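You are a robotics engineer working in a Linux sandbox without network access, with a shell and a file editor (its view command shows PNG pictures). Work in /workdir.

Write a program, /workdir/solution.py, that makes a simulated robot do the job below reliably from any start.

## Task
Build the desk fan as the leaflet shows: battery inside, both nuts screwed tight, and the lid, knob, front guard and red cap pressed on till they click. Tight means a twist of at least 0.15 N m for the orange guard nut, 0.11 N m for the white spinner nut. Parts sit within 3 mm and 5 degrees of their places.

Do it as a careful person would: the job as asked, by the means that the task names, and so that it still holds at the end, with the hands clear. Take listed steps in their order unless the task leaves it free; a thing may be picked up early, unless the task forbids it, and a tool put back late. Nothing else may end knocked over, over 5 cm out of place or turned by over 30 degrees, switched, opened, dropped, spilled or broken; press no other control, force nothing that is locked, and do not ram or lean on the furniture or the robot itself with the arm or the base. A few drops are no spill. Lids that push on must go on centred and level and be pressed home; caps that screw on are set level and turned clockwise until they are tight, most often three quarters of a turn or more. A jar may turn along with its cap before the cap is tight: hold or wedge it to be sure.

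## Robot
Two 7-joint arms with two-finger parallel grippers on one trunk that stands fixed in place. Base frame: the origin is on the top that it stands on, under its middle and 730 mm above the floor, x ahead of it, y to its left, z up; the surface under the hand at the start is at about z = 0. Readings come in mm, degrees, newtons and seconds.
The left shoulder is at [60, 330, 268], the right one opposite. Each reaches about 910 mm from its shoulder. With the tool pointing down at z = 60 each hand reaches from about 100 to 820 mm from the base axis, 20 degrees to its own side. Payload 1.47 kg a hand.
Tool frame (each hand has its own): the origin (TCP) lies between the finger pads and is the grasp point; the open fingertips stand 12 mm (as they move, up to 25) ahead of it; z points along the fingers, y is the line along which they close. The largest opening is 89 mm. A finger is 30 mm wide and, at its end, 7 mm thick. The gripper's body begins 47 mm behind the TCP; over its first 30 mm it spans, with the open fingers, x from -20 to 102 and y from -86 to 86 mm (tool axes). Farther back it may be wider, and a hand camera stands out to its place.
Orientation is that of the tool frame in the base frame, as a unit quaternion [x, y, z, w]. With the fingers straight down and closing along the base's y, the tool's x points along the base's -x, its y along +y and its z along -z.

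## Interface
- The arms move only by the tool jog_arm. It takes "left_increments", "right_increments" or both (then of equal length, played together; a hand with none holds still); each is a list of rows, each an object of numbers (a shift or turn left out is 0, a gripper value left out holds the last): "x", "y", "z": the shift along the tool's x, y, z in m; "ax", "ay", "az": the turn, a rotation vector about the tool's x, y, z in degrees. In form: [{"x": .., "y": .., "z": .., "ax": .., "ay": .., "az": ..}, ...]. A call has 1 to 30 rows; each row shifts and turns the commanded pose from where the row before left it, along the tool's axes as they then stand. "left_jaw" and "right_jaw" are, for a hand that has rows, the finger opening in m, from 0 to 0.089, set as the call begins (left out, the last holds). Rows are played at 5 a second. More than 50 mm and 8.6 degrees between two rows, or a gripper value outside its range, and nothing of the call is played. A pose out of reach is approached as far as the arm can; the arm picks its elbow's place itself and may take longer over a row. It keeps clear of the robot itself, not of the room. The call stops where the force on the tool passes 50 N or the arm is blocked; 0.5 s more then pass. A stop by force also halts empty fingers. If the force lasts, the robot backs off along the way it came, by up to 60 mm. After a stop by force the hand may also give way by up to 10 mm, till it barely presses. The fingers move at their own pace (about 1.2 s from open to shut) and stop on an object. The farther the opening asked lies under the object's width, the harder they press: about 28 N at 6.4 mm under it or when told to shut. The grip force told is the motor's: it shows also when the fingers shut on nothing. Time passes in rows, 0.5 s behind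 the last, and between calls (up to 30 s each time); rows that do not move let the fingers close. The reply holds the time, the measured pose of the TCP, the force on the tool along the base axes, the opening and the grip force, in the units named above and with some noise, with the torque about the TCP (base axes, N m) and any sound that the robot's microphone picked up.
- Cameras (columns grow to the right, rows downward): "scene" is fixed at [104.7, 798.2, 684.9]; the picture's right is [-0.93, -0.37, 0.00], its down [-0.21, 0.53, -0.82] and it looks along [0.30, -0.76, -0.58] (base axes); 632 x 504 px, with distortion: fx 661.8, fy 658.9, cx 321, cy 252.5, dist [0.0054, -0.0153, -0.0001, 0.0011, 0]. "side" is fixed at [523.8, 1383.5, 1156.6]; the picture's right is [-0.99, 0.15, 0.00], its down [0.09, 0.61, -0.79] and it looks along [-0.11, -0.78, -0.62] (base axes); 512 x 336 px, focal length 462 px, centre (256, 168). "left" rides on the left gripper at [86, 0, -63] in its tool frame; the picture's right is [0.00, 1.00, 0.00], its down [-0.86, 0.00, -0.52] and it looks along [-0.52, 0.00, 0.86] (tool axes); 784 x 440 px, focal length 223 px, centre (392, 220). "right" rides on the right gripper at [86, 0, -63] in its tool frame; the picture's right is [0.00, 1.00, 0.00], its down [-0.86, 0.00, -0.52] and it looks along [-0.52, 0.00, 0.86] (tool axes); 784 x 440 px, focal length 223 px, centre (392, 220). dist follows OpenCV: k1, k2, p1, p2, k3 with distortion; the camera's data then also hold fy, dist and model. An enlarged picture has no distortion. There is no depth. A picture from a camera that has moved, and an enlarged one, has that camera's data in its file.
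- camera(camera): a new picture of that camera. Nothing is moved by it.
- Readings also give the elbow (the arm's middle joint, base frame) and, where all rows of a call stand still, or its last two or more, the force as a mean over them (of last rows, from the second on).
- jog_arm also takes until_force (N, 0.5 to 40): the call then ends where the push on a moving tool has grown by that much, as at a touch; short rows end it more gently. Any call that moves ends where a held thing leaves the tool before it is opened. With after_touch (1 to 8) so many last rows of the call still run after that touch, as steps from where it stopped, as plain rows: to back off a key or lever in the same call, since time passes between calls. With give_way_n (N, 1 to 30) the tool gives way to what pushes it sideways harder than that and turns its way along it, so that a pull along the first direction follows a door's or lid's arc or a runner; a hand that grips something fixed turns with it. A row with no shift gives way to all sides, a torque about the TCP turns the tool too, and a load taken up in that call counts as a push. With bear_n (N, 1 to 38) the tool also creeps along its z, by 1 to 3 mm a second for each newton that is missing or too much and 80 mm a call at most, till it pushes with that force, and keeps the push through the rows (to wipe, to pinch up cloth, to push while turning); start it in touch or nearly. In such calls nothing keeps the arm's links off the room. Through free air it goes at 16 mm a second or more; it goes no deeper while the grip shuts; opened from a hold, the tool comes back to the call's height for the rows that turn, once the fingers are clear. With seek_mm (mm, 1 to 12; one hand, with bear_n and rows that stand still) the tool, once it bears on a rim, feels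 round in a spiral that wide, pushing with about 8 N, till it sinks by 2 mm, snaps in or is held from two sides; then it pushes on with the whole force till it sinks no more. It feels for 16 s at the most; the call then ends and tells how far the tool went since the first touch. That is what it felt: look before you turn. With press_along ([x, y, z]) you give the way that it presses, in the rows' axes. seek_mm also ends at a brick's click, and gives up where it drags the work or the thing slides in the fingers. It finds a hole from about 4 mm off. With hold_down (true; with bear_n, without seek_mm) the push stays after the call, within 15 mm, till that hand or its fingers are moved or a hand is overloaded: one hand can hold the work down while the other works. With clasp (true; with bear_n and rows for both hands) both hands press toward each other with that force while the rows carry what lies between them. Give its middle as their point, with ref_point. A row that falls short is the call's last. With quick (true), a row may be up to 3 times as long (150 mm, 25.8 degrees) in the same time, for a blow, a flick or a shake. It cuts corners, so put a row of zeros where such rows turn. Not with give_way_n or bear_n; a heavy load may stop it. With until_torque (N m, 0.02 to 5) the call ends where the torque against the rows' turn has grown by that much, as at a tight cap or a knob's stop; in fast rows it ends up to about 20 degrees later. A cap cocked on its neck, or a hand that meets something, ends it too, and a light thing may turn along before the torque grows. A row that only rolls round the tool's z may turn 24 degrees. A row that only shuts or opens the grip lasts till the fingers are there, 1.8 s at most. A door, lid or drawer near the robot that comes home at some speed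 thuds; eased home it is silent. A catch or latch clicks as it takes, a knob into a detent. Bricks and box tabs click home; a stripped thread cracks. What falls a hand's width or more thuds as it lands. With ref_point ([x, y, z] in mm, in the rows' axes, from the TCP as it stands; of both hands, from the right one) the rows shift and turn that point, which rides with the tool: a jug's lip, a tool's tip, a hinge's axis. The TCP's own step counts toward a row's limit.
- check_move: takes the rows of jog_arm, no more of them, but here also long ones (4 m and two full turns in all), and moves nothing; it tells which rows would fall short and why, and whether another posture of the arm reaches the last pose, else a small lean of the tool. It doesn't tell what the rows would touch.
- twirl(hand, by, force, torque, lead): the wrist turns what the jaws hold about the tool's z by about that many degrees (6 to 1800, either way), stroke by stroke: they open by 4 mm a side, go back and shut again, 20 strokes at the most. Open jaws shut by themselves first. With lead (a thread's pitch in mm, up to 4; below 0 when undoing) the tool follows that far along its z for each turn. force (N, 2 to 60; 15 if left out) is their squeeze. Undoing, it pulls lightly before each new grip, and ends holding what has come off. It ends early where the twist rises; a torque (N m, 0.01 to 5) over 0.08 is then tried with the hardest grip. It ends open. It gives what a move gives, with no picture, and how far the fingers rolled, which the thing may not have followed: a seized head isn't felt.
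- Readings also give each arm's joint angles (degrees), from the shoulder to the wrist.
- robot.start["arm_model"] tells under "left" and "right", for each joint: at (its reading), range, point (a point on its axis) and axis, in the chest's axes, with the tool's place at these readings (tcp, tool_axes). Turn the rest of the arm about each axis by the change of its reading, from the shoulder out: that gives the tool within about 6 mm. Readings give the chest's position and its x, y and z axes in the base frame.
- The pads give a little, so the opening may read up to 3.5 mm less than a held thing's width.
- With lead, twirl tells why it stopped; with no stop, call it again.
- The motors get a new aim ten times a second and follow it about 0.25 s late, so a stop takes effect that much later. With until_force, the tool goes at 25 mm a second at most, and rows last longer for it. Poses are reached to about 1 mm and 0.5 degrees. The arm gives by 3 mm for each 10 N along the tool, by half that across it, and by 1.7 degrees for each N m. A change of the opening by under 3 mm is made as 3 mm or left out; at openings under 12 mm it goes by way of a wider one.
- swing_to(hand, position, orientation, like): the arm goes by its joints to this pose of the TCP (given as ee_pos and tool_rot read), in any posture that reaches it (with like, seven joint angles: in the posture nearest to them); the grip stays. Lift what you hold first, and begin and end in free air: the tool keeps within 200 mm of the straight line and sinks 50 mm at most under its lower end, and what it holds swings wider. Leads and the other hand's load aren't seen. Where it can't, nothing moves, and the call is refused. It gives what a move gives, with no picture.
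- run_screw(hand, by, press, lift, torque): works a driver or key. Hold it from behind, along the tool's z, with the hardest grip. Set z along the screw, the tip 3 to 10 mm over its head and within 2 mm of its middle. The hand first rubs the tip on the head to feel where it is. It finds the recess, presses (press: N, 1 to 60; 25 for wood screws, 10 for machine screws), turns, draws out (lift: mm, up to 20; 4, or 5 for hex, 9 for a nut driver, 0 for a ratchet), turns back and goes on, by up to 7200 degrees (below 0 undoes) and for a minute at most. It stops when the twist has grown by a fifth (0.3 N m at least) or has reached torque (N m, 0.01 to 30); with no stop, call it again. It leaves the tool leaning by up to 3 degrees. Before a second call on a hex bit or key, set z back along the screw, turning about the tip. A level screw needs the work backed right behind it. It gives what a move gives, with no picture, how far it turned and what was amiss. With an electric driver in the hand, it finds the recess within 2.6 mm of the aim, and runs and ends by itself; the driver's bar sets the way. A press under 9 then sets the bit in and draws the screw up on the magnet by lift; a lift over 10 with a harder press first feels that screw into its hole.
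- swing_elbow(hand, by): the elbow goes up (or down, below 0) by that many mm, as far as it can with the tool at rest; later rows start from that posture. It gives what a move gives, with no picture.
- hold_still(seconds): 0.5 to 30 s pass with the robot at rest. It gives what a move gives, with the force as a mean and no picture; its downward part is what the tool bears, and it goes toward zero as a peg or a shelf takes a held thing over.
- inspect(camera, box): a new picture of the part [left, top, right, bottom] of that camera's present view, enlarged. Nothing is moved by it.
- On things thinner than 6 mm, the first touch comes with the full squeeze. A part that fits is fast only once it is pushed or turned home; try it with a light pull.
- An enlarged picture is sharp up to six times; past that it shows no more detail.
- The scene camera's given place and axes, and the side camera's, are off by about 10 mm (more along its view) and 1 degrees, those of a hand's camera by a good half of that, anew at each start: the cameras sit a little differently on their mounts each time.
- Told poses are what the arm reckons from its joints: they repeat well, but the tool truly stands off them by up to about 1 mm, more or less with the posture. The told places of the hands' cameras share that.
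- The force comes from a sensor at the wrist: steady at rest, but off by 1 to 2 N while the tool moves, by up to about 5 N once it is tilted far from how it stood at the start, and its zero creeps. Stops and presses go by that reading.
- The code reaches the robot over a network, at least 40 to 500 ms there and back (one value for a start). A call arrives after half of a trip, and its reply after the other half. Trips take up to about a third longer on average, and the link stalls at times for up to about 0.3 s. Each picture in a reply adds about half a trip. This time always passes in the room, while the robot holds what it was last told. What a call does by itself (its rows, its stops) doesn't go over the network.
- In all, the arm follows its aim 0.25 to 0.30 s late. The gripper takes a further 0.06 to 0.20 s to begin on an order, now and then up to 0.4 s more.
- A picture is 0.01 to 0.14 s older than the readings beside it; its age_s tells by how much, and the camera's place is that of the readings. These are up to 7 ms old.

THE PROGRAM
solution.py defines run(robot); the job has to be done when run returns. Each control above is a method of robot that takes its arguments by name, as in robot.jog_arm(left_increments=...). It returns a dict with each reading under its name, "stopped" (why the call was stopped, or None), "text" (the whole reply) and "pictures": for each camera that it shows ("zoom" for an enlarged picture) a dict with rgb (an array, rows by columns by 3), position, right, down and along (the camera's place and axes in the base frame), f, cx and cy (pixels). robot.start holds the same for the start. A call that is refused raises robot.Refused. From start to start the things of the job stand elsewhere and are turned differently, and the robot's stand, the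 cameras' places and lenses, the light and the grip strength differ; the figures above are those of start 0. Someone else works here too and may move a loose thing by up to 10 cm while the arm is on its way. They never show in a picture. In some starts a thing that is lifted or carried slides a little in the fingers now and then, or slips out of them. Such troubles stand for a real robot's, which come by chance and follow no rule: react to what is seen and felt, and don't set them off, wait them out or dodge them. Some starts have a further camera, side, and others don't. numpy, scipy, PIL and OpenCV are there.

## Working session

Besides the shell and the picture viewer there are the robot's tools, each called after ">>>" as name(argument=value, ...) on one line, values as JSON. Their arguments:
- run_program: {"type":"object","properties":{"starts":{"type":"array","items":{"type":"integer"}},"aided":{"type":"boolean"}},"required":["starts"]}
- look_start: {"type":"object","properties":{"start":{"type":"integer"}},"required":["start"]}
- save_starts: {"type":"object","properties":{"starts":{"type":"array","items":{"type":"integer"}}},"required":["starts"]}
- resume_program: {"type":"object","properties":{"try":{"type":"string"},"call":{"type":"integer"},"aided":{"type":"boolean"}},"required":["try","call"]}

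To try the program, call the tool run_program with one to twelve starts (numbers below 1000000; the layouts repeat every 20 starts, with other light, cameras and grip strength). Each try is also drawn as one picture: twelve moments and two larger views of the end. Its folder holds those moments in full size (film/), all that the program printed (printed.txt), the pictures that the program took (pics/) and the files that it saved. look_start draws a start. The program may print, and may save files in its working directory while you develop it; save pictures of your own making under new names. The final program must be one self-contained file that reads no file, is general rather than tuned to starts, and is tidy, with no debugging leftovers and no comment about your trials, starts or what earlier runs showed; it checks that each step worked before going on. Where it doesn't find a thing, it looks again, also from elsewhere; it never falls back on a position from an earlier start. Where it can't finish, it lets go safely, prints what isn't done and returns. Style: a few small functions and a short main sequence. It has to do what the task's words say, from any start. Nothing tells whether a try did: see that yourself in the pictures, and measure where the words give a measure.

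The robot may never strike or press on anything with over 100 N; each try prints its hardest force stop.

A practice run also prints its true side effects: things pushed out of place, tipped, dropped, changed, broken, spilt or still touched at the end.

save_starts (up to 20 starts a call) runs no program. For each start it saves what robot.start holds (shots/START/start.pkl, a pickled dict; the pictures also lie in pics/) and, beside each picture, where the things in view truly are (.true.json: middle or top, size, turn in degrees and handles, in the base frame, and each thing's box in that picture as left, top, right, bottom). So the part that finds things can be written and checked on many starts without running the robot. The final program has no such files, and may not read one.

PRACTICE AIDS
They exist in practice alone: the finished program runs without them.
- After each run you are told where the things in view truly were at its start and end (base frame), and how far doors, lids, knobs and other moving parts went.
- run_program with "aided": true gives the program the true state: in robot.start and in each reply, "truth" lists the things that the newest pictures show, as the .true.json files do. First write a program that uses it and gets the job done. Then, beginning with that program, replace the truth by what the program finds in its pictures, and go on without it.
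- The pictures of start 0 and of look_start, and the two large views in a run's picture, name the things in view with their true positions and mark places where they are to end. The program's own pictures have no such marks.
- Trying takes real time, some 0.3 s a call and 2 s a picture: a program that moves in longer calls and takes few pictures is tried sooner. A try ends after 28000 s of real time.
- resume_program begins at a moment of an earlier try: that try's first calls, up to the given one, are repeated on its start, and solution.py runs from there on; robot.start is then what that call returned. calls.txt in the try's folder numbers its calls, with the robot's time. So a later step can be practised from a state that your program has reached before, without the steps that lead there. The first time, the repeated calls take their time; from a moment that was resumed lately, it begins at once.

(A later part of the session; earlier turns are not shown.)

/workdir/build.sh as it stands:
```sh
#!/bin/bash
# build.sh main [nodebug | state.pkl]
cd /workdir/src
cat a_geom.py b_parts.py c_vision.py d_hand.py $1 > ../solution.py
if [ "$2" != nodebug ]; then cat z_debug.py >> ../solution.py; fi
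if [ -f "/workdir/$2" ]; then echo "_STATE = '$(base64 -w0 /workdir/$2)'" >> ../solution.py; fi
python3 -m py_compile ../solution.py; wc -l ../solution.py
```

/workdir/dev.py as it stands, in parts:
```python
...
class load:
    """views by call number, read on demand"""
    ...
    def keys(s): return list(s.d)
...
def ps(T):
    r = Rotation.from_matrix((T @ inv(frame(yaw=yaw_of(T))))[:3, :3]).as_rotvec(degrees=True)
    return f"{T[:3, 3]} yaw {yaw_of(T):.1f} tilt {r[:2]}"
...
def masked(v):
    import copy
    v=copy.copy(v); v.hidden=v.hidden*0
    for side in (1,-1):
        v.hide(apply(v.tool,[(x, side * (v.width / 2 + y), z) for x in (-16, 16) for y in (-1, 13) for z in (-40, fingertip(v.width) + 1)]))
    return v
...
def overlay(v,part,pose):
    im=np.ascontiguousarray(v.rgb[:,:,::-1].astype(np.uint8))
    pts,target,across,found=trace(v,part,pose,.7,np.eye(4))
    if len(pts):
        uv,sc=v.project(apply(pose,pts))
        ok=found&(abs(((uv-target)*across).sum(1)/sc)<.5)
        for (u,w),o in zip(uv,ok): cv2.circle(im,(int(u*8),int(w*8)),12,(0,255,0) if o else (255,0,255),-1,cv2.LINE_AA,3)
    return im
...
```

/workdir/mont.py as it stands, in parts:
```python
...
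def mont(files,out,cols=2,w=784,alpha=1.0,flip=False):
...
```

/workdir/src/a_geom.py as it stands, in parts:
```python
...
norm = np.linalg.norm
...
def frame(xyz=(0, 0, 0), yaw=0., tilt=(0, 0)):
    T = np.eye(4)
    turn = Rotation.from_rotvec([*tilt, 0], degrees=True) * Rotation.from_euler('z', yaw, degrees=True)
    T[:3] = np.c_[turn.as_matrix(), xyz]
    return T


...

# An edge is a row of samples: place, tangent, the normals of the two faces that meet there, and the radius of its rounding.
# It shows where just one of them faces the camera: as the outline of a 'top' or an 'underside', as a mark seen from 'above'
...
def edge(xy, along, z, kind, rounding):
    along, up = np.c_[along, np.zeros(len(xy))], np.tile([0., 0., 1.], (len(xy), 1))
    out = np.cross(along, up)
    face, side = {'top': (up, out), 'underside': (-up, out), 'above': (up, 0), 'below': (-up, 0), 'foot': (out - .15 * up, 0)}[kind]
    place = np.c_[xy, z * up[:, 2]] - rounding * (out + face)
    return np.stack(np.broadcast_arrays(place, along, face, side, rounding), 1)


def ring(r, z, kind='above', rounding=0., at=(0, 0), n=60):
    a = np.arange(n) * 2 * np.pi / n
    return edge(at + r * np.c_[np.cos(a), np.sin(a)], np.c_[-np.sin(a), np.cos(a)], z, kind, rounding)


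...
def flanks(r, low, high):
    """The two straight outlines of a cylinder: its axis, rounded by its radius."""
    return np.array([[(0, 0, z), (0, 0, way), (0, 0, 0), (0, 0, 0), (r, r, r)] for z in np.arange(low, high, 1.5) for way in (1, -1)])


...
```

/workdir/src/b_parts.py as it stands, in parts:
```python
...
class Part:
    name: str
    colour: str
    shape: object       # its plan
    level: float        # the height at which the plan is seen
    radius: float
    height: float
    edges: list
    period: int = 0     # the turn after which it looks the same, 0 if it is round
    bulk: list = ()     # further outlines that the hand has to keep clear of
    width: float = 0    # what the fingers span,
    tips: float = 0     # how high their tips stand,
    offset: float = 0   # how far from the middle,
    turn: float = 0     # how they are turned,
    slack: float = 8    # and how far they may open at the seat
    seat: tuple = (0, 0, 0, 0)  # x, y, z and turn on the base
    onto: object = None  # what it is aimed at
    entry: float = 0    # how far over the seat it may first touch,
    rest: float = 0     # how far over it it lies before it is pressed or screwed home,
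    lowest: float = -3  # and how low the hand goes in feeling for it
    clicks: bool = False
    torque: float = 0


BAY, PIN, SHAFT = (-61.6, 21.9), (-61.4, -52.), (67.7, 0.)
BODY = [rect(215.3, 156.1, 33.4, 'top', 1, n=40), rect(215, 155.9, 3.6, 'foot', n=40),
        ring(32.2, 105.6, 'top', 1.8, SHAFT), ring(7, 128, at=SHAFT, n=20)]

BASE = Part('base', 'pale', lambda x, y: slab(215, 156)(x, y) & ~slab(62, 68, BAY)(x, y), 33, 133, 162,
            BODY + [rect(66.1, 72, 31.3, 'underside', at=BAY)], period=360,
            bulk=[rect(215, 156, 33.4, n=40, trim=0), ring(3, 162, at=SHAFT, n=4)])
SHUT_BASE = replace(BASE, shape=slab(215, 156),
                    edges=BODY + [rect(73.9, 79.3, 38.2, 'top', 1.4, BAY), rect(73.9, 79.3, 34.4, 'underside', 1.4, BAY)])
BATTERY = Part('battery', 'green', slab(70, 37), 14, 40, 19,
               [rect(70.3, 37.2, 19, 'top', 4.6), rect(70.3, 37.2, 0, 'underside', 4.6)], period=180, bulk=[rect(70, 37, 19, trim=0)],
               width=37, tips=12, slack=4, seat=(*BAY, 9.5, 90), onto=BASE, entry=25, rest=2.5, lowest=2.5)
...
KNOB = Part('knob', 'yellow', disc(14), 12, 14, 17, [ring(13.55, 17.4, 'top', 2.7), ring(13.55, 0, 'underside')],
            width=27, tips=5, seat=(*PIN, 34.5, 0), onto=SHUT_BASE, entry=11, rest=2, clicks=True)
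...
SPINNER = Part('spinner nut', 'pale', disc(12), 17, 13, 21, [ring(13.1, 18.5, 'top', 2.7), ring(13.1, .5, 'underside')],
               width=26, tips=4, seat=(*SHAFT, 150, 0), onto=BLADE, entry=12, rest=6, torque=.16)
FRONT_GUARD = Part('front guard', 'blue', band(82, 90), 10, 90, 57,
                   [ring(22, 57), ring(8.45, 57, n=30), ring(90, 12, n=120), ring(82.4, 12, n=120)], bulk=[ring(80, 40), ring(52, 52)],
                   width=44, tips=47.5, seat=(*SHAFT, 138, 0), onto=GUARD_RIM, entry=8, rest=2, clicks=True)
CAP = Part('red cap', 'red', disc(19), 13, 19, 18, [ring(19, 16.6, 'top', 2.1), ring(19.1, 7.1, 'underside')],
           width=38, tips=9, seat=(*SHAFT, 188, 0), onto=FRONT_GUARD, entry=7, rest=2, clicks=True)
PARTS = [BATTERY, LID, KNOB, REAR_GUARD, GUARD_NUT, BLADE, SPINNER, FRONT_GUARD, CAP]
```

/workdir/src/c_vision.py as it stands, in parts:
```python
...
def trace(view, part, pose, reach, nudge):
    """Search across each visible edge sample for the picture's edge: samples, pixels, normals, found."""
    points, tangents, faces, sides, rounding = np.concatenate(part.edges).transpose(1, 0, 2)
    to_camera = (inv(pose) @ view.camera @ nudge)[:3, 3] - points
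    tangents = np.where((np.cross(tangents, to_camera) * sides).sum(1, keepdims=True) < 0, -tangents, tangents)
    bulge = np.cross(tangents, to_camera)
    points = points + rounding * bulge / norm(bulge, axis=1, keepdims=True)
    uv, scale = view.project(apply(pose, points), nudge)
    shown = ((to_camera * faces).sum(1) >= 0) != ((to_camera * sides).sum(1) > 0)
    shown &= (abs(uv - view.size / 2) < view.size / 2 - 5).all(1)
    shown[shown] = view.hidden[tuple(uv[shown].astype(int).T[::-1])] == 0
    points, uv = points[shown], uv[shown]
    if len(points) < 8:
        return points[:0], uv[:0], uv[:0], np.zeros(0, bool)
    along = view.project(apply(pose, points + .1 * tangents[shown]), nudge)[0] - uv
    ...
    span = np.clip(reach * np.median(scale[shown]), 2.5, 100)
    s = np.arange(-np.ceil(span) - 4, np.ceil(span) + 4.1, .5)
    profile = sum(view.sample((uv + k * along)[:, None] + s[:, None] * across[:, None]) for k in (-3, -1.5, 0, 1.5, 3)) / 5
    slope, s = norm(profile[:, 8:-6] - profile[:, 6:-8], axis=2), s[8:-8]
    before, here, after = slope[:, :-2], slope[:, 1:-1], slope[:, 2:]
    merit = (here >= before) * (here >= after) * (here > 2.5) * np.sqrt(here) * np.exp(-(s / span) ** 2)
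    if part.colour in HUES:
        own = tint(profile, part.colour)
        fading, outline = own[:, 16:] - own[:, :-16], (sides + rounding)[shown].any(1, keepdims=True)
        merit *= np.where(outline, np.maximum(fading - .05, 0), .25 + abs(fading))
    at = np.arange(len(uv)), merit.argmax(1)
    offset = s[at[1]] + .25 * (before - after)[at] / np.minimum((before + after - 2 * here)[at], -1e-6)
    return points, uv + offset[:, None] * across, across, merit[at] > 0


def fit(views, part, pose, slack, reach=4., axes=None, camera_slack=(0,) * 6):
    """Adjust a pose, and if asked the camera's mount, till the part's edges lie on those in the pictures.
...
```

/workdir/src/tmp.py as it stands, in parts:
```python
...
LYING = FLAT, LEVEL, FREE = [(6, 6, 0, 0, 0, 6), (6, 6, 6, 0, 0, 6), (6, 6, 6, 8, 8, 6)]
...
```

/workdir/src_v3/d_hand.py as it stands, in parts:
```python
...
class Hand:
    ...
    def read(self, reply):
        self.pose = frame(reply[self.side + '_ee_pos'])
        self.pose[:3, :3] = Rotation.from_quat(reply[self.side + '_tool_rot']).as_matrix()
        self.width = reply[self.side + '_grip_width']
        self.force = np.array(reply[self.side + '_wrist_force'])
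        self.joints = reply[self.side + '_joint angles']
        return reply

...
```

```bash
cd /workdir; cat replay.py rep2.py dev.py src/f_drop.py src/f_look.py sm.sh; ls runs /tmp/*.pkl
```

```text
exec(open('/workdir/dev.py').read())
import time
FLAT, LEVEL, FREE = LYING = [(6, 6, 0, 0, 0, 6), (6, 6, 6, 0, 0, 6), (6, 6, 6, 8, 8, 6)]
HELD = [(0, 3, 0, 0, 0, 3), (0, 3, 6, 0, 0, 3), LEVEL, FREE]
def explain(view, part, guess, held):
    fits=[]
    for reach in (4, 10):
        fits += [(rank, *fit([view], part, raised(guess,-sunk), slack, reach, view.tool if held else None)) for rank, slack in enumerate(HELD if held else LYING) for sunk in ((0,4,8) if rank==1 else (0,))]
        fits = [f for f in fits if f[1][2, 3] > TRAY_Z - 8]
        best = max((f[2] for f in fits), default=0)
        if best > .85: break
    r, pose, q, _ = min(fits, key=lambda f: (f[2] < best - .15, f[0], -f[2]), default=(0, guess, 0, 0))
    return r,pose,q,best,reach
P={p.name:p for p in PARTS}
out=[]
for r in sys.argv[2:]:
    V=load(r)
    for n in notes(r):
        if len(n['fits'])<2 or n['part'] not in P: continue
        v=masked(V[n['call']]); part=P[n['part']]; g=n['guess']
        held=abs(v.width-part.width)<3.6 and norm((g-v.tool)[2,3])<90
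        if part is BATTERY and 8<g[2,3]<26 and abs(wrap(yaw_of(g)-90,180))<3 and g[0,3]<300: part=SUNK_BATTERY
        t=time.time(); rank,pose,q,best,reach=explain(v,part,g,held)
        out.append(dict(run=r,call=n['call'],part=n['part'],held=held,guess=g,old=n['pose'],oq=max(f[1] for f in n['fits']),new=pose,q=q,best=best,rank=rank,reach=reach,truth=n['truth'],t=time.time()-t))
pickle.dump(out,open(sys.argv[1],'wb'))
exec(open('/workdir/dev.py').read())
R=pickle.load(open('/tmp/r1.pkl','rb'))+pickle.load(open('/tmp/r2.pkl','rb'))
print(len(R),'mean t',np.mean([r['t'] for r in R]), 'reach',np.unique([r['reach'] for r in R],return_counts=True))
for r in R:
    d=(r['new']-r['old'])[:3,3]
    if (norm(d)>1.3 and max(r['best'],r['oq'])>=.65) or (r['best']>=.65)!=(r['oq']>=.65):
        print(r['run'],r['call'],r['part'],'H' if r['held'] else 'L','old',(r['old']-r['guess'])[:3,3],f"{r['oq']:.2f}",'new',(r['new']-r['guess'])[:3,3],f"{r['q']:.2f}/{r['best']:.2f} rank {r['rank']} reach {r['reach']}", r['new'][:3,3] if r['truth'] else '', r['truth'] or '')
for p in PARTS:
    for h in (0,1):
        S=[r for r in R if r['part']==p.name and r['held']==h and r['oq']>=.65]
        print(p.name,'LH'[h],len(S),'old',np.percentile([r['oq'] for r in S],[0,2,10,50]),'new',np.percentile([r['best'] for r in S],[0,2,10,50]))
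import glob,json,pickle,sys,os
import numpy as np,cv2
src=''.join(open('/workdir/src/'+f).read() for f in ('a_geom.py','b_parts.py','c_vision.py','d_hand.py'))
import sys,types
exec(src,globals())
np.set_printoptions(precision=2, suppress=True, linewidth=200)
def rundir(r): return sorted(glob.glob(f'/workdir/runs/{r}*'))[0]
class load:
    """views by call number, read on demand"""
    def __init__(s,r):
        d=rundir(r); cams=pickle.load(open(d+'/cams.pkl','rb')); fs=sorted(glob.glob(d+'/pics/*_zoom.png'),key=lambda f:int(os.path.basename(f).split('_')[0]))
        fs=fs[len(fs)-len(cams):]
        s.d={c:(v,f) for (c,v),f in zip(sorted(cams.items()),fs)}
    def keys(s): return list(s.d)
    def __getitem__(s,c):
        (side,cam,pose,w),f=s.d[c]
        j=json.load(open(f[:-4]+'.json'))
        pic=dict(rgb=cv2.imread(f)[:,:,::-1],f=j['f'],cx=j['cx'],cy=j['cy'])
        v=View(pic,cam); v.side,v.tool,v.width,v.file,v.pic=side,pose,w,f,pic
        return v
def ps(T):
    r = Rotation.from_matrix((T @ inv(frame(yaw=yaw_of(T))))[:3, :3]).as_rotvec(degrees=True)
    return f"{T[:3, 3]} yaw {yaw_of(T):.1f} tilt {r[:2]}"
def recal(V):
    """give the early views the calibrated mount"""
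    last={v.side:inv(v.tool)@v.camera for v in V.values()}
    for v in V.values(): v.camera=v.tool@last[v.side]
    return V
def masked(v):
    import copy
    v=copy.copy(v); v.hidden=v.hidden*0
    for side in (1,-1):
        v.hide(apply(v.tool,[(x, side * (v.width / 2 + y), z) for x in (-16, 16) for y in (-1, 13) for z in (-40, fingertip(v.width) + 1)]))
    return v
import re
def fits(r,name):
    out=[]
    for l in open(rundir(r)+'/log.txt'):
        m=re.match(r'\[ *(\d+) +\d+s\] +fit f(\d+) '+name+r' \[(.*?)\] yaw (\S+) tilt \[(.*?)\] q (\S+) moved \[(.*?)\](?: T \[(.*?)\] (\S+))?',l)
        if m: out.append(dict(call=int(m[1]),f=int(m[2]),pose=frame(np.array(m[3].split(),float),float(m[4]),np.array(m[5].split(),float)),q=float(m[6]),moved=np.array(m[7].split(),float),T=m[8] and np.array(m[8].split(','),float),Ty=m[9] and float(m[9])))
    return out
def overlay(v,part,pose):
    im=np.ascontiguousarray(v.rgb[:,:,::-1].astype(np.uint8))
    pts,target,across,found=trace(v,part,pose,.7,np.eye(4))
    if len(pts):
        uv,sc=v.project(apply(pose,pts))
        ok=found&(abs(((uv-target)*across).sum(1)/sc)<.5)
        for (u,w),o in zip(uv,ok): cv2.circle(im,(int(u*8),int(w*8)),12,(0,255,0) if o else (255,0,255),-1,cv2.LINE_AA,3)
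    return im
exec(open('/workdir/mont.py').read())
def notes(r): return pickle.load(open(rundir(r)+'/notes.pkl','rb'))
def lines(r): return open(rundir(r)+'/log.txt').read().split('\n')
def gaps(r):
    out=[];cur=None
    for l in lines(r):
        if '=====' in l: cur=l.split('===== ')[1]
        m=re.match(r'\[ *(\d+) +\d+s\] gap (\S+)',l)
        if m: out.append((cur,int(m[1]),float(m[2])))
    return out

def run(robot):
    import random
    rnd = random.Random(int(abs(robot.start['right_ee_pos'][0]) * 10))
    bench = Bench(robot)
    bench.survey()
    key = {'red cap': 'red centre', 'battery': 'battery pack', 'lid': 'battery lid'}
    for part in [KNOB, SPINNER, CAP, GUARD_NUT, LID, BATTERY, BLADE]:
        for trial, height in enumerate((40, 120, 240, 240, 240)):
            try:
                if bench.hand.sign * (bench.places[part.name] - bench.base)[1, 3] < -100:
                    bench.use(bench.hands[bench.hand is bench.hands[0]])
                bench.pick(part)
                h = bench.hand
                h.move(raised(h.pose, height - 30))
                before = h.pose @ bench.held
                h.move(frame((rnd.uniform(-20, 20), rnd.uniform(-20, 20), 0)) @ h.pose, jaw=part.width + 6)
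                bench.held = None
                h.rise()
                robot.camera(camera='scene'); rep = robot.camera(camera=h.side)
                t = [t for t in rep['truth'] if key.get(part.name, part.name) in t['name']]
                print('DROP', part.name, height, np.round(before[:3, 3]), [(x['centre'], x['tilt']) for x in t], flush=True)
                if t and t[0]['tilt'] > 5: break
                bench.find(part)
            except (Setback, Unfinished) as why:
                print('FAIL', part.name, why); bench.held = None; bench.hand.grip(part.width + 14); break

def run(robot):
    bench = resume(robot)
    hand = bench.hands[1]; bench.hand = bench.hands[0]; bench.use(hand)
    hand.grip(60)
    for part, xy in SPOTS:
        for dx, dy, z, yaw in ((0, 0, 85, 180), (0, 0, 85, 90), (0, 0, 85, 270), (20, 60, 280, 180)):
            try:
                hand.travel(tool((xy[0] + dx, xy[1] + dy, z), yaw)) if z > 200 or yaw == 180 else hand.move(tool((xy[0] + dx, xy[1] + dy, z), yaw))
            except Setback as why: print(why)
            hand.look(part, frame((*xy, 4)), 15)
            print(_N['call'], part.name, xy)
#!/bin/bash
# sm.sh RUN : clicks, nuts, setbacks, pecks and peak force of each try
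for d in /workdir/runs/$1_*; do
echo "== $(basename $d): clicks $(grep -c 'heard:.*snap' $d/log.txt) tight $(grep -c 'twirl.*torque asked' $d/log.txt) thuds $(grep -c 'thud' $d/log.txt) $(cat $d/printed.txt | head -3)"
grep -E "SETBACK|REFUSED|resight|confirm|crack|RIGHT" $d/log.txt | sed -e 's/SETBACK //; s/; the comm.*//' | cut -c1-170
done
/tmp/r1.pkl
/tmp/r2.pkl

runs:
002_start0
003_start0
004_start0
005_start0
005_start1
005_start13
005_start16
005_start3
005_start4
005_start5
005_start8
006_start0
007_start0
008_start0
009_start0
010_start0
011_start0
012_start0
013_start0
014_start0
015_start0
016_start0
017_start0
018_start0
019_start0
020_start1
020_start2
020_start3
021_start2
021_start4
021_start5
022_start20
022_start21
022_start22
022_start23
022_start24
022_start25
022_start26
022_start27
022_start28
022_start29
022_start30
022_start31
023_start20
023_start22
023_start24
023_start25
023_start27
023_start31
024_start20
024_start22
025_start32
025_start33
025_start34
025_start35
025_start36
025_start37
025_start38
025_start39
025_start41
025_start43
025_start46
025_start48
```

```bash
cd /workdir; tail -14 src/tmp.py; ./build.sh tmp.py runs/023_start22/state_67.pkl; python3 - <<'E'
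import pickle
R=pickle.load(open('/tmp/r1.pkl','rb')); print(sorted({r['run'] for r in R}), len(R))
R=pickle.load(open('/tmp/r2.pkl','rb')); print(sorted({r['run'] for r in R}), len(R))
E
tail -3 runs/024_start22/calls.txt; tail -3 runs/024_start20/calls.txt
```

```text
        bench.hand.park()

def run(robot):
    bench = resume(robot)
    hand = bench.hands[1]; bench.hand = bench.hands[0]; bench.use(hand)
    hand.grip(60)
    for part, xy in SPOTS:
        for dx, dy, z, yaw in ((0, 0, 85, 180), (0, 0, 85, 90), (0, 0, 85, 270), (20, 60, 280, 180)):
            try:
                hand.travel(tool((xy[0] + dx, xy[1] + dy, z), yaw)) if z > 200 or yaw == 180 else hand.move(tool((xy[0] + dx, xy[1] + dy, z), yaw))
            except Setback as why: print(why)
            hand.look(part, frame((*xy, 4)), 15)
            print(_N['call'], part.name, xy)
SPOTS = [(KNOB, (278, -282)), (SPINNER, (334, -153)), (CAP, (192, -474))]
912 ../solution.py
['023_start20', '023_start22', '023_start24', '023_start25', '023_start27', '023_start31', '025_start32', '025_start33', '025_start36'] 786
['025_start34', '025_start35', '025_start37', '025_start38', '025_start39', '025_start41', '025_start43', '025_start46', '025_start48'] 823
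445 743.0 s jog_arm
446 743.1 s inspect
447 743.5 s inspect
523 868.7 s jog_arm
524 868.7 s inspect
525 869.2 s inspect
```

```bash
cd /workdir; (OMP_NUM_THREADS=1 python3 replay.py /tmp/r3.pkl 025_start32 025_start33 025_start36 > /tmp/r3.log 2>&1 &) ; echo ok
```

```text
ok
```

>>> resume_program(try="024_start22", call=447, aided=true)

```text
start 22: the program ran to its end; ended at 817 s after 34 calls; force stops 0; side effects: none; picture: runs/026_start22/film.png
truly, at the start (base frame, mm): desk fan base middle [332.0, -52.0, 85.0], turned -90.0 degrees; green battery pack middle [437.0, 84.0, 14.0], turned 0.0 degrees; white rear guard middle [416.0, 231.0, 24.0], turned -90.0 degrees; blue fan blade middle [288.0, 109.0, 15.0], turned -120.0 degrees; grey battery lid middle [273.0, -204.0, 14.0], turned -90.0 degrees; yellow speed knob middle [263.0, -292.0, 13.0], turned -90.0 degrees; orange guard nut middle [373.0, -186.0, 11.0], turned -90.0 degrees; white spinner nut middle [448.0, -186.0, 15.0], turned -90.0 degrees; blue rimmed front guard middle [415.0, -333.0, 33.0], turned -90.0 degrees; red centre cap middle [263.0, -362.0, 13.0], turned -90.0 degrees; black parts tray middle [362.0, -51.0, 4.0], turned -90.0 degrees; fan leaflet middle [635.0, 275.0, 133.0], turned -89.0 degrees
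truly, at the end (base frame, mm): desk fan base middle [332.0, -52.0, 85.0], turned -90.0 degrees; green battery pack middle [383.0, 65.0, 14.0], turned 0.0 degrees; white rear guard middle [416.0, 231.0, 24.0], turned -90.0 degrees; blue fan blade middle [284.0, 121.0, 15.0], turned -139.0 degrees; grey battery lid middle [264.0, -201.0, 14.0], turned -90.0 degrees; yellow speed knob middle [278.0, -282.0, 17.0], turned -81.0 degrees; orange guard nut middle [373.0, -186.0, 11.0], turned -90.0 degrees; white spinner nut middle [334.0, -153.0, 15.0], turned -40.0 degrees; blue rimmed front guard middle [415.0, -333.0, 33.0], turned -90.0 degrees; red centre cap middle [172.0, -454.0, 9.0], turned -90.0 degrees; fan leaflet middle [635.0, 275.0, 133.0], turned -89.0 degrees
74 knob (278, -282)
76 knob (278, -282)
78 knob (278, -282)
81 knob (278, -282)
84 spinner nut (334, -153)
86 spinner nut (334, -153)
88 spinner nut (334, -153)
91 spinner nut (334, -153)
94 red cap (192, -474)
96 red cap (192, -474)
98 red cap (192, -474)
101 red cap (192, -474)
```

```bash
cd /workdir; cat mont.py; python3 - <<'E'
exec(open('/workdir/dev.py').read())
V=load('026_start22'); print(V.keys())
ims=[V[c].pic['rgb'][:,:,::-1] for c in V.keys()]
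print(ims[0].shape)
ims=[cv2.resize(i,(520,292)) for i in ims]
cv2.imwrite('v/m.png',np.vstack([np.hstack(ims[i:i+4]) for i in (0,4,8)]))
E
```

```text
import sys,cv2,numpy as np,glob,os
def mont(files,out,cols=2,w=784,alpha=1.0,flip=False):
    ims=[]
    for f in files:
        im=cv2.imread(f) if isinstance(f,str) else f
        if flip: im=im[::-1,::-1]
        h=int(w*440/784)
        s=min(w/im.shape[1],h/im.shape[0])
        im=cv2.resize(im,(int(im.shape[1]*s),int(im.shape[0]*s)),interpolation=cv2.INTER_AREA)
        c=np.zeros((h,w,3),np.uint8); c[:im.shape[0],:im.shape[1]]=cv2.convertScaleAbs(im,alpha=alpha)
        if isinstance(f,str): cv2.putText(c,os.path.basename(f)[:-4],(5,18),0,0.6,(0,255,255),2)
        ims.append(c)
    while len(ims)%cols: ims.append(np.zeros_like(ims[0]))
    cv2.imwrite(out,np.vstack([np.hstack(ims[i:i+cols]) for i in range(0,len(ims),cols)]))
def zooms(run): return sorted(glob.glob(f'runs/{run}*/pics/*_zoom.png'))
[74, 76, 78, 81, 84, 86, 88, 91, 94, 96, 98, 101]
(440, 784, 3)
```

View /workdir/v/m.png

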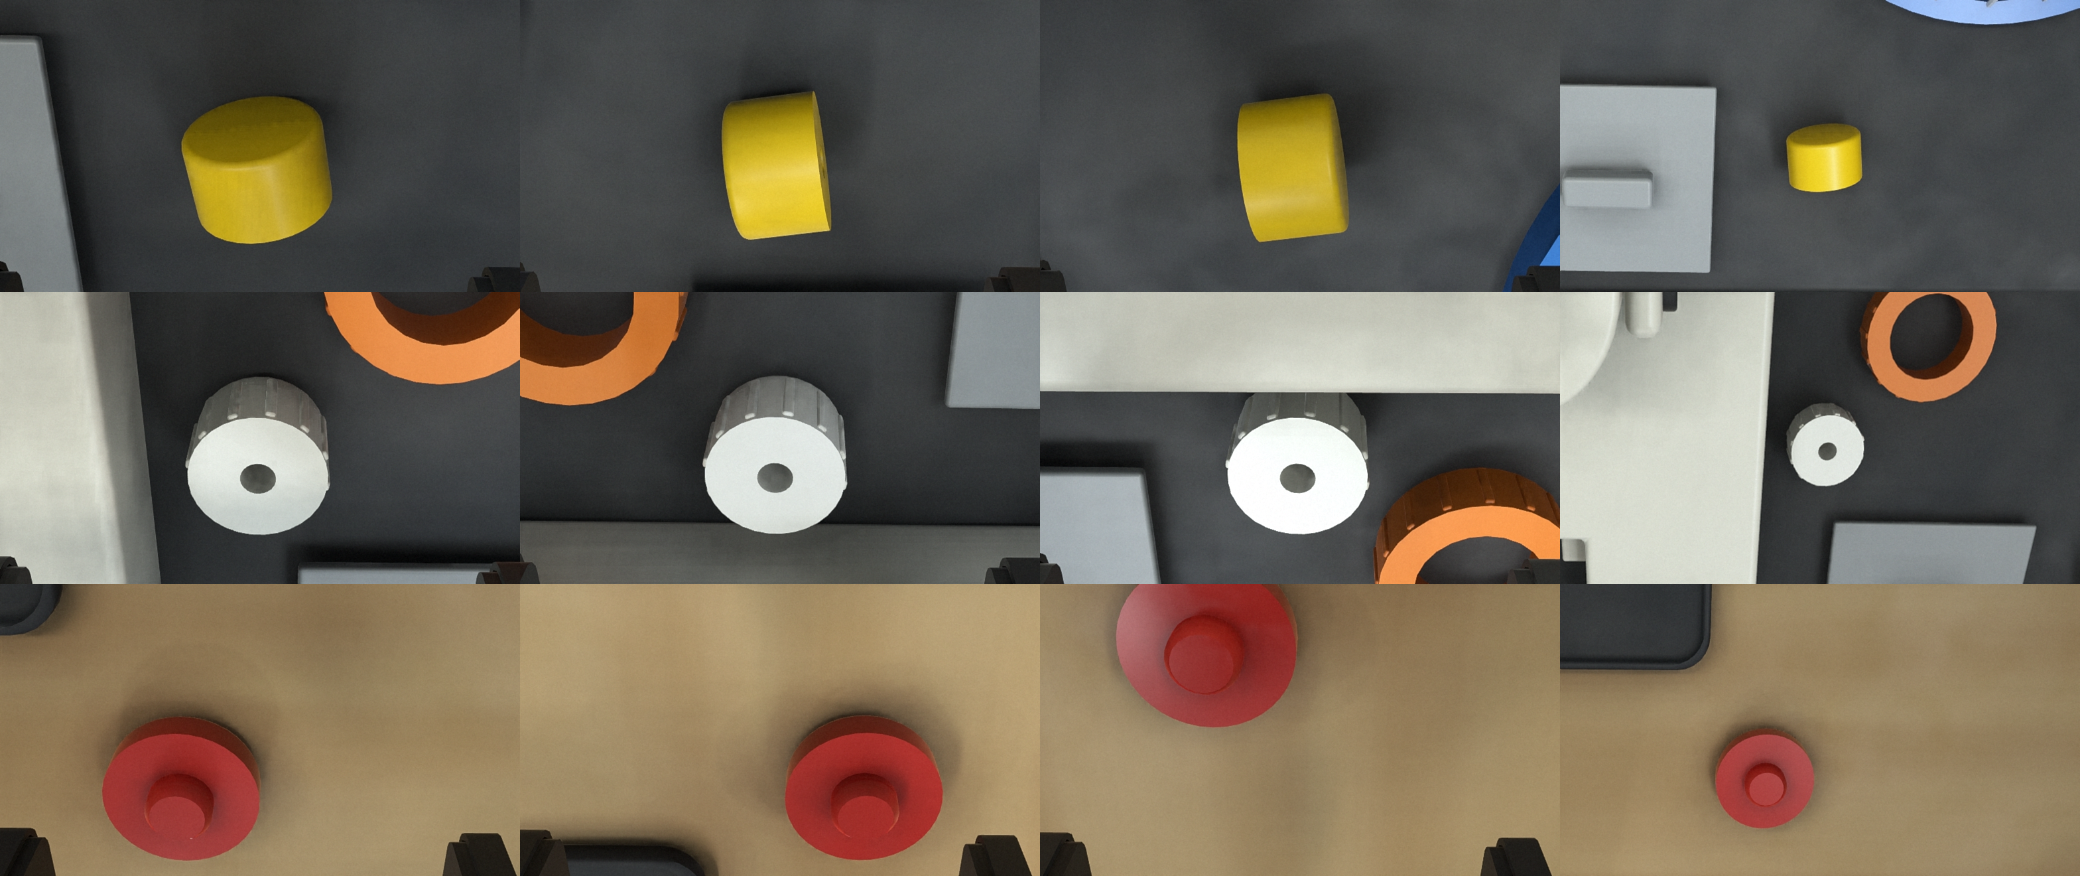

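```bash
cd /workdir; sed -i '$d' src/tmp.py; echo "SPOTS = [(KNOB, (319, -392)), (SPINNER, (461, -230))]" >> src/tmp.py; ./build.sh tmp.py runs/023_start20/state_68.pkl
```

```text
912 ../solution.py
```

>>> resume_program(try="024_start20", call=525, aided=true)

```text
start 20: the program ran to its end; ended at 922 s after 24 calls; force stops 0; side effects: none; picture: runs/027_start20/film.png
truly, at the start (base frame, mm): desk fan base middle [334.0, -50.0, 85.0], turned -90.0 degrees; green battery pack middle [439.0, 85.0, 14.0], turned 0.0 degrees; white rear guard middle [418.0, 232.0, 24.0], turned -90.0 degrees; blue fan blade middle [290.0, 111.0, 15.0], turned -120.0 degrees; grey battery lid middle [274.0, -202.0, 14.0], turned -90.0 degrees; yellow speed knob middle [264.0, -290.0, 13.0], turned -90.0 degrees; orange guard nut middle [374.0, -185.0, 11.0], turned -90.0 degrees; white spinner nut middle [449.0, -185.0, 15.0], turned -90.0 degrees; blue rimmed front guard middle [416.0, -332.0, 33.0], turned -90.0 degrees; red centre cap middle [264.0, -360.0, 13.0], turned -90.0 degrees; black parts tray middle [364.0, -50.0, 4.0], turned -90.0 degrees; fan leaflet middle [632.0, 278.0, 133.0], turned -89.0 degrees
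truly, at the end (base frame, mm): desk fan base middle [334.0, -50.0, 85.0], turned -90.0 degrees; green battery pack middle [429.0, 57.0, 14.0], turned 7.0 degrees; white rear guard middle [418.0, 232.0, 24.0], turned -90.0 degrees; blue fan blade middle [283.0, 111.0, 15.0], turned -155.0 degrees; grey battery lid middle [280.0, -212.0, 14.0], turned -90.0 degrees; yellow speed knob middle [319.0, -392.0, 13.0], turned 117.0 degrees; orange guard nut middle [369.0, -169.0, 11.0], turned -89.0 degrees; white spinner nut middle [461.0, -230.0, 15.0], turned 67.0 degrees; blue rimmed front guard middle [416.0, -332.0, 33.0], turned -90.0 degrees; red centre cap middle [263.0, -374.0, 13.0], turned -85.0 degrees; black parts tray middle [364.0, -50.0, 4.0], turned -90.0 degrees; fan leaflet middle [632.0, 278.0, 133.0], turned -89.0 degrees
75 knob (319, -392)
77 knob (319, -392)
79 knob (319, -392)
82 knob (319, -392)
85 spinner nut (461, -230)
87 spinner nut (461, -230)
89 spinner nut (461, -230)
92 spinner nut (461, -230)
```

```bash
cd /workdir; python3 - <<'E'
exec(open('/workdir/dev.py').read())
V=load('027_start20'); print(V.keys())
ims=[V[c].pic['rgb'][:,:,::-1] for c in V.keys()]
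ims=[cv2.resize(i,(400,225)) for i in ims]
cv2.imwrite('v/m.png',np.vstack([np.hstack(ims[i:i+4]) for i in (0,4)]))
E
cat /tmp/r3.log; ls -la /tmp/r3.pkl
```

```text
[75, 77, 79, 82, 85, 87, 89, 92]
-rw-r--r-- 1 agent agent 140291 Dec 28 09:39 /tmp/r3.pkl
```

View /workdir/v/m.png

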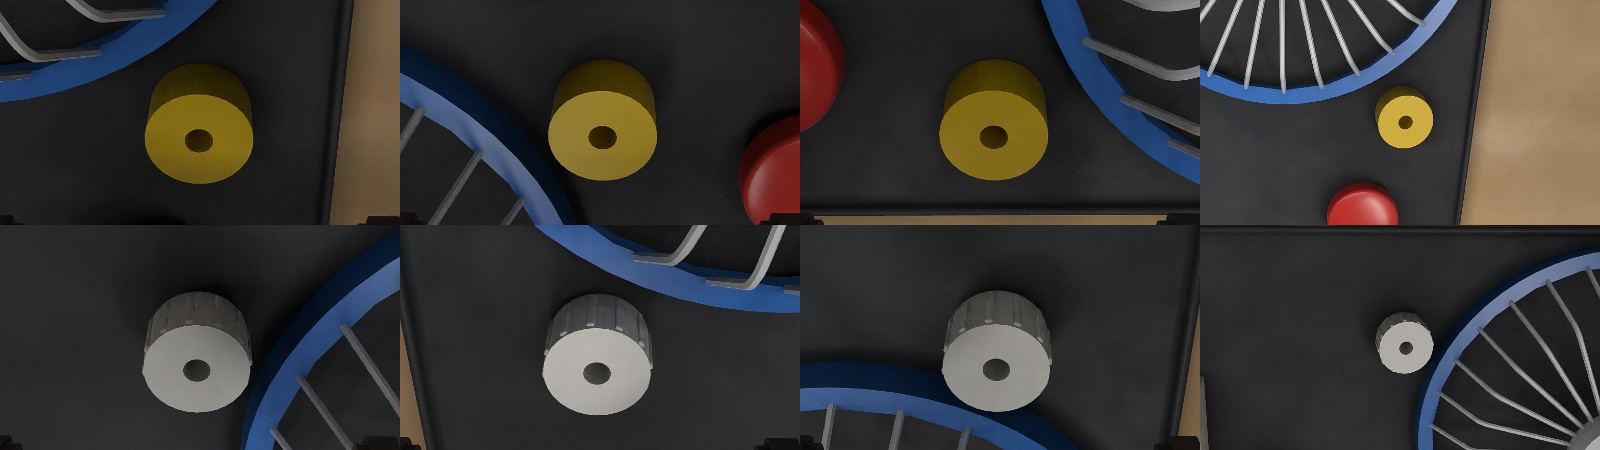

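```bash
cd /workdir; python3 - <<'E'
exec(open('/workdir/dev.py').read())
A={(r['run'],r['call']):r for r in pickle.load(open('/tmp/r1.pkl','rb'))}
B=pickle.load(open('/tmp/r3.pkl','rb'))
d=np.array([(b['best']-A[b['run'],b['call']]['best'], norm((b['new']-A[b['run'],b['call']]['new'])[:3,3])) for b in B])
print(len(d),np.percentile(d[:,0],[0,1,10,50,90,99,100]),np.percentile(d[:,1],[50,90,99,100]))
for b,x in zip(B,d):
    if abs(x[0])>.05 or x[1]>.5: print(b['run'],b['call'],b['part'],x,b['best'])
E
cat refit2.py | head -50
```

```text
254 [0.   0.   0.   0.   0.04 0.08 0.11] [0.   0.   0.01 0.29]
025_start32 59 blade [0.05 0.  ] 0.9473684210526315
025_start32 267 blade [0.06 0.01] 0.9473684210526315
025_start32 270 blade [0.05 0.01] 0.9324324324324325
025_start32 283 blade [0.08 0.01] 0.7297297297297297
025_start32 287 blade [0.11 0.  ] 0.8105263157894737
025_start33 59 blade [0.05 0.  ] 0.9473684210526315
025_start33 247 blade [0.06 0.  ] 0.9368421052631579
025_start33 250 blade [0.08 0.  ] 0.9368421052631579
025_start33 253 blade [0.07 0.01] 0.9333333333333333
025_start33 256 blade [0.08 0.  ] 0.9452054794520548
025_start33 259 blade [0.08 0.  ] 0.9452054794520548
025_start33 263 blade [0.07 0.  ] 0.9459459459459459
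025_start33 271 blade [0.06 0.29] 0.9054054054054054
025_start33 279 blade [0.06 0.  ] 0.918918918918919
025_start33 287 blade [0.08 0.  ] 0.8243243243243243
025_start33 291 blade [0.08 0.01] 0.7446808510638298
025_start36 59 blade [0.05 0.01] 0.9473684210526315
025_start36 306 blade [0.06 0.  ] 0.9473684210526315
025_start36 313 blade [0.08 0.  ] 0.9368421052631579
025_start36 316 blade [0.07 0.02] 0.9315068493150684
025_start36 325 blade [0.08 0.  ] 0.7534246575342466
025_start36 329 blade [0.1 0. ] 0.7894736842105263
exec(open('refit.py').read().split("if __name__")[0])
from scipy.sparse import lil_matrix
def make(zt,rt,zf,rf,rh,zh,kh,bl,bw,zb,kb,bx,by,sx,L,W):
    return [rect(L,W,zt,'far',rt,n=40),rect(L,W,zf,'foot',rf,n=40),ring(rh,zh,'far',kh,at=(sx,0)),ring(7,128,at=(sx,0),n=20),rect(bl,bw,zb,'near',kb,at=(bx,by))]
p0=np.array([34,3,3,1,32.5,105,2,66.7,72.6,33.3,0,-61.3,21.9,67.8,215,156.]); p=p0.copy()
gs=[]
for r in RUNS[:6]:
    V=DATA[r][0]; cal=[(int(l[1:4]),l) for l in lines(r) if 'calibrated' in l]
    for c,l in cal:
        ks=[k for k in V.keys() if k<=c][-6:]; side=V.d[ks[0]][0][0]
        last=[V.d[k][0] for k in V.keys() if V.d[k][0][0]==side][-1]; mount=inv(last[2])@last[1]
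        vs=[masked(V[k]) for k in ks]
        for v in vs: v.camera=v.tool@mount; v.pic=None
        m=re.search(r'calibrated \[(.*?)\] yaw (\S+)',l)
        gs.append([vs,frame(np.array(m[1].split(),float),float(m[2]))])
part=copy.copy(BASE)
for it in range(3):
    part.edges=np.concatenate(make(*p)); tr=[]; qs=[]
    for i,g in enumerate(gs):
        g[1],q,nudge=fit(g[0],part,g[1],(5,5,0,0,0,2),2,camera_slack=(5,5,5,1,1,1)); qs.append(q)
        for v in g[0]:
            v.camera=v.camera@nudge
            pts,target,across,found=trace(v,part,g[1],1.2,np.eye(4)); P=sil(part.edges,g[1],v)
            idx=np.array([np.argmin(norm(P-q,axis=1)) for q in pts],int); tr.append((i,v,idx[found],target[found],across[found]))
    def miss(x):
        E=np.concatenate(make(*x[:len(p)])); o=[]
        for i,v,idx,t,a in tr:
            d=x[len(p)+9*i:][:9]; uv,sc=v.project(apply(gs[i][1]@frame([d[0],d[1],0],d[2]),sil(E[idx],gs[i][1],v)),frame(d[3:6],d[8],d[6:8])); o.append(((uv-t)*a).sum(1)/sc)
        return np.concatenate(o+[(x[:len(p)]-p0)*.3,x[len(p):]*.01])
    s=least_squares(miss,np.r_[p,np.zeros(9*len(gs))],loss='cauchy',f_scale=.3,max_nfev=6); p=s.x[:len(p)]
    print(p,np.median(abs(s.fun)).round(3),np.mean(qs).round(3),flush=True)
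for g,r in zip(gs,np.repeat(RUNS[:6],2)):
    v=g[0][0]; last=[DATA[r][0].d[k][0] for k in DATA[r][0].keys() if DATA[r][0].d[k][0][0]==v.side][-1]
    print(r,v.side,ps(g[1])[:40],'mount change (tool)',(inv(v.tool)@v.camera)[:3,3]-(inv(last[2])@last[1])[:3,3])
```

```bash
cd /workdir; ls shots | tr '\n' ' '; python3 - <<'E'
import json,pickle,glob
import numpy as np
for s in sorted(glob.glob('/workdir/shots/*'),key=lambda s:int(s.split('/')[-1])):
    f=glob.glob(s+'/pics/*scene*.true.json')[0]
    t=json.load(open(f)); t=t if isinstance(t,list) else t.get('things',t)
    d={x['name']:x for x in t}
    b=np.array(d['desk fan base']['centre']); tr=d.get('black parts tray'); lf=d.get('fan leaflet')
    print(s.split('/')[-1],b,tr and (np.array(tr['centre'])-b,tr['size'],tr['yaw']),lf and (np.array(lf['centre'])-b,lf['size']))
st=pickle.load(open('/workdir/shots/0/start.pkl','rb'))
for j in st['arm_model']['right']['joints'] if 'joints' in st['arm_model']['right'] else [st['arm_model']['right']]: print(j)
E
```

```text
0 1 10 11 12 13 14 15 16 17 18 19 2 3 4 5 6 7 8 9 0 [334. -50.  85.] (array([ 30.,   0., -81.]), [760.0, 300.0, 8.0], -90.0) (array([298., 328.,  48.]), [420.0, 193.0, 265.0])
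1 [ 331. -102.   85.] (array([ 31.,   0., -81.]), [760.0, 300.0, 8.0], -90.0) (array([297., 316.,  48.]), [420.0, 193.0, 265.0])
2 [332. -52.  85.] (array([ 30.,   1., -81.]), [760.0, 300.0, 8.0], -90.0) (array([303., 327.,  48.]), [420.0, 193.0, 265.0])
3 [337.  -8.  85.] (array([ 31.,   0., -81.]), [760.0, 300.0, 8.0], -90.0) (array([294., 318.,  48.]), [420.0, 193.0, 265.0])
4 [282.  -2.  85.] (array([ 31.,   0., -81.]), [760.0, 300.0, 8.0], -90.0) (array([294., 367.,  48.]), [420.0, 193.0, 265.0])
5 [285. -70.  85.] (array([ 31.,   0., -81.]), [760.0, 300.0, 8.0], -91.0) (array([296., 330.,  48.]), [420.0, 193.0, 265.0])
6 [334. -50.  85.] (array([ 30.,   0., -81.]), [760.0, 300.0, 8.0], -90.0) (array([299., 248.,  48.]), [420.0, 193.0, 265.0])
7 [284.   0.  85.] (array([ 30.,   0., -81.]), [760.0, 300.0, 8.0], -90.0) (array([297., 305.,  48.]), [420.0, 193.0, 265.0])
8 [ 284. -100.   85.] (array([ 30.,   0., -81.]), [760.0, 300.0, 8.0], -90.0) (array([299., 320.,  48.]), [420.0, 193.0, 265.0])
9 [284.   0.  85.] (array([ 30.,   0., -81.]), [760.0, 300.0, 8.0], -90.0) (array([299., 340.,  48.]), [420.0, 193.0, 265.0])
10 [284.   0.  85.] (array([ 30.,   0., -81.]), [760.0, 300.0, 8.0], -90.0) (array([296., 322.,  48.]), [420.0, 193.0, 265.0])
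11 [ 334. -100.   85.] (array([ 30.,   0., -81.]), [760.0, 300.0, 8.0], -90.0) (array([297., 310.,  48.]), [420.0, 193.0, 265.0])
12 [284.   0.  85.] (array([ 30.,   0., -81.]), [760.0, 300.0, 8.0], -90.0) (array([297., 310.,  48.]), [420.0, 193.0, 265.0])
13 [ 334. -100.   85.] (array([ 30.,   0., -81.]), [760.0, 300.0, 8.0], -90.0) None
14 [284.   0.  85.] (array([ 30.,   0., -81.]), [760.0, 300.0, 8.0], -90.0) (array([297., 310.,  48.]), [420.0, 193.0, 265.0])
15 [284.   0.  85.] (array([ 30.,   0., -81.]), [760.0, 300.0, 8.0], -90.0) (array([297., 310.,  48.]), [420.0, 193.0, 265.0])
16 [284.   0.  85.] (array([ 30.,   0., -81.]), [760.0, 300.0, 8.0], -90.0) None
17 [284.   0.  85.] (array([ 30.,   0., -81.]), [760.0, 300.0, 8.0], -90.0) (array([297., 310.,  48.]), [420.0, 193.0, 265.0])
18 [284.   0.  85.] (array([ 30.,   0., -81.]), [760.0, 300.0, 8.0], -90.0) (array([297., 310.,  48.]), [420.0, 193.0, 265.0])
19 [284.   0.  85.] (array([ 30.,   0., -81.]), [760.0, 300.0, 8.0], -90.0) (array([297., 310.,  48.]), [420.0, 193.0, 265.0])
{'at': [67.99, -35.93, -54.75, 126.01, -29.31, 78.33, -154.39], 'range': [[-175.0, 175.0], [-116.0, 118.0], [-175.0, 175.0], [-3.0, 181.0], [-175.0, 175.0], [-95.0, 178.0], [-175.0, 175.0]], 'point': [[60.0, -330.0, 0.0], [60.0, -330.0, 0.0], [-4.4, -489.4, 237.3], [44.5, -482.7, 255.1], [375.8, -366.3, 252.0], [375.8, -366.3, 252.0], [444.4, -333.5, 155.0]], 'axis': [[0.0, 0.0, 1.0], [-0.9271, 0.3748, 0.0], [-0.2199, -0.544, 0.8097], [-0.2872, 0.8294, 0.4792], [0.8834, 0.4227, -0.2021], [-0.4317, 0.902, -0.0003], [0.0002, -0.0002, -1.0]], 'slides': [False, False, False, False, False, False, False], 'tcp': [444.4, -333.5, 5.2], 'tool_axes': [[-1.0, 0.0006, -0.0002], [0.0006, 1.0, -0.0002], [0.0002, -0.0002, -1.0]]}
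```

View /workdir/start0/pics/000_side.png

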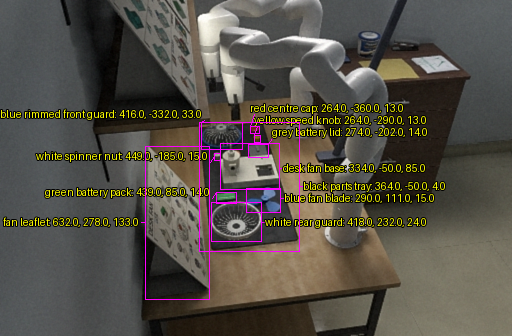

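```bash
cd /workdir; rm -rf src_v4; cp -r src src_v4; python3 - <<'E'
import re
def sub(f,a,b):
    s=open('src/'+f).read(); assert s.count(a)==1,(f,a,s.count(a)); open('src/'+f,'w').write(s.replace(a,b))
sub('a_geom.py',"""# An edge is a row of samples: place, tangent, the normals of the two faces that meet there, and the radius of its rounding.""",
"""# An edge is a row of samples: place, tangent, the normals of the two faces that meet there, and a vector as long as its rounding.""")
sub('a_geom.py',"np.broadcast_arrays(place, along, face, side, rounding), 1)","np.broadcast_arrays(place, along, face, side, rounding * out), 1)")
sub('a_geom.py',"(r, r, r)]","(r, 0, 0)]")
sub('c_vision.py',"points = points + rounding * bulge / norm(bulge, axis=1, keepdims=True)","points = points + bulge * (norm(rounding, axis=1) / norm(bulge, axis=1))[:, None]")
sub('c_vision.py',"(sides + rounding)[shown]","np.c_[sides, rounding][shown]")
sub('b_parts.py',"""    torque: float = 0

""","""    torque: float = 0
    quarters: list = ()  # if it has fallen over: the height of its middle before and after each quarter turn that stands it up


def postures(part, *marks):
    \"\"\"A round part upside down, upright and on its side. The marks are edges that only show once it has fallen over.\"\"\"
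    def tipped(by, shift, **changes):
        turn = frame(tilt=(0, by))[:3, :3]
        return replace(part, edges=[edge @ turn.T + np.pad([shift], ((0, 4), (0, 0))) for edge in (*part.edges, *marks)], **changes)
    r, half = part.width / 2, part.height / 2
    return [tipped(180, (0, 0, part.height), tips=4, quarters=[(half, r), (r, half)]), part,
            tipped(-90, (half, 0, r), tips=r - 7, quarters=[(r, half)], height=2 * r, period=360)]

""")
sub('b_parts.py',"""SPINNER, FRONT_GUARD, CAP]
""","""SPINNER, FRONT_GUARD, CAP]
POSTURES = {KNOB: postures(KNOB, ring(3.5, 0, 'below', n=40), flanks(13.55, 1, 15)),
            SPINNER: postures(SPINNER, ring(3.3, 0, 'below', n=40), flanks(13.1, 2, 16)),
            CAP: postures(CAP, ring(8, 0, 'below', n=40), flanks(19, 8, 15))}
""")
E
cat > t6.py <<'E'
exec(open('/workdir/dev.py').read())
FLAT, LEVEL, FREE = LYING = [(6, 6, 0, 0, 0, 6), (6, 6, 6, 0, 0, 6), (6, 6, 6, 8, 8, 6)]
cases=[('026_start22',KNOB,2,(74,76,78,81),(278,-282,4)),('026_start22',SPINNER,0,(84,86,88,91),(334,-153,4)),('026_start22',CAP,0,(94,96,98,101),(172,-454,0)),
('027_start20',KNOB,0,(75,77,79,82),(319,-392,4)),('027_start20',SPINNER,0,(85,87,89,92),(461,-230,4))]
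if __name__=='__main__':
  ims=[]
  for r,part,k,calls,xyz in cases:
    V=load(r); vs=[masked(V[c]) for c in calls]; L=POSTURES[part][k]
    res=[fit(vs,L,frame(xyz,y),LEVEL,5) for y in ((9,189,-9,171) if k==2 else (0,))]
    pose,q,_=max(res,key=lambda f:f[1]); print(part.name,k,ps(pose),[round(f[1],2) for f in res])
    ims+=[overlay(v,L,pose) for v in vs[1:]]
  mont(ims,'v/m.png',3,w=560)
E
python3 t6.py
```

```text
knob 2 [ 277.82 -281.87    3.51] yaw -171.3 tilt [0. 0.] [np.float64(0.79), np.float64(0.93), np.float64(0.79), np.float64(0.93)]
spinner nut 0 [ 334.16 -153.13    3.82] yaw 0.0 tilt [0. 0.] [np.float64(0.95)]
red cap 0 [ 171.99 -454.24   -0.28] yaw 0.0 tilt [0. 0.] [np.float64(0.64)]
knob 0 [ 318.   -392.2     3.94] yaw 0.0 tilt [0. 0.] [np.float64(0.88)]
spinner nut 0 [ 460.84 -229.75    4.51] yaw 0.0 tilt [0. 0.] [np.float64(0.9)]
```

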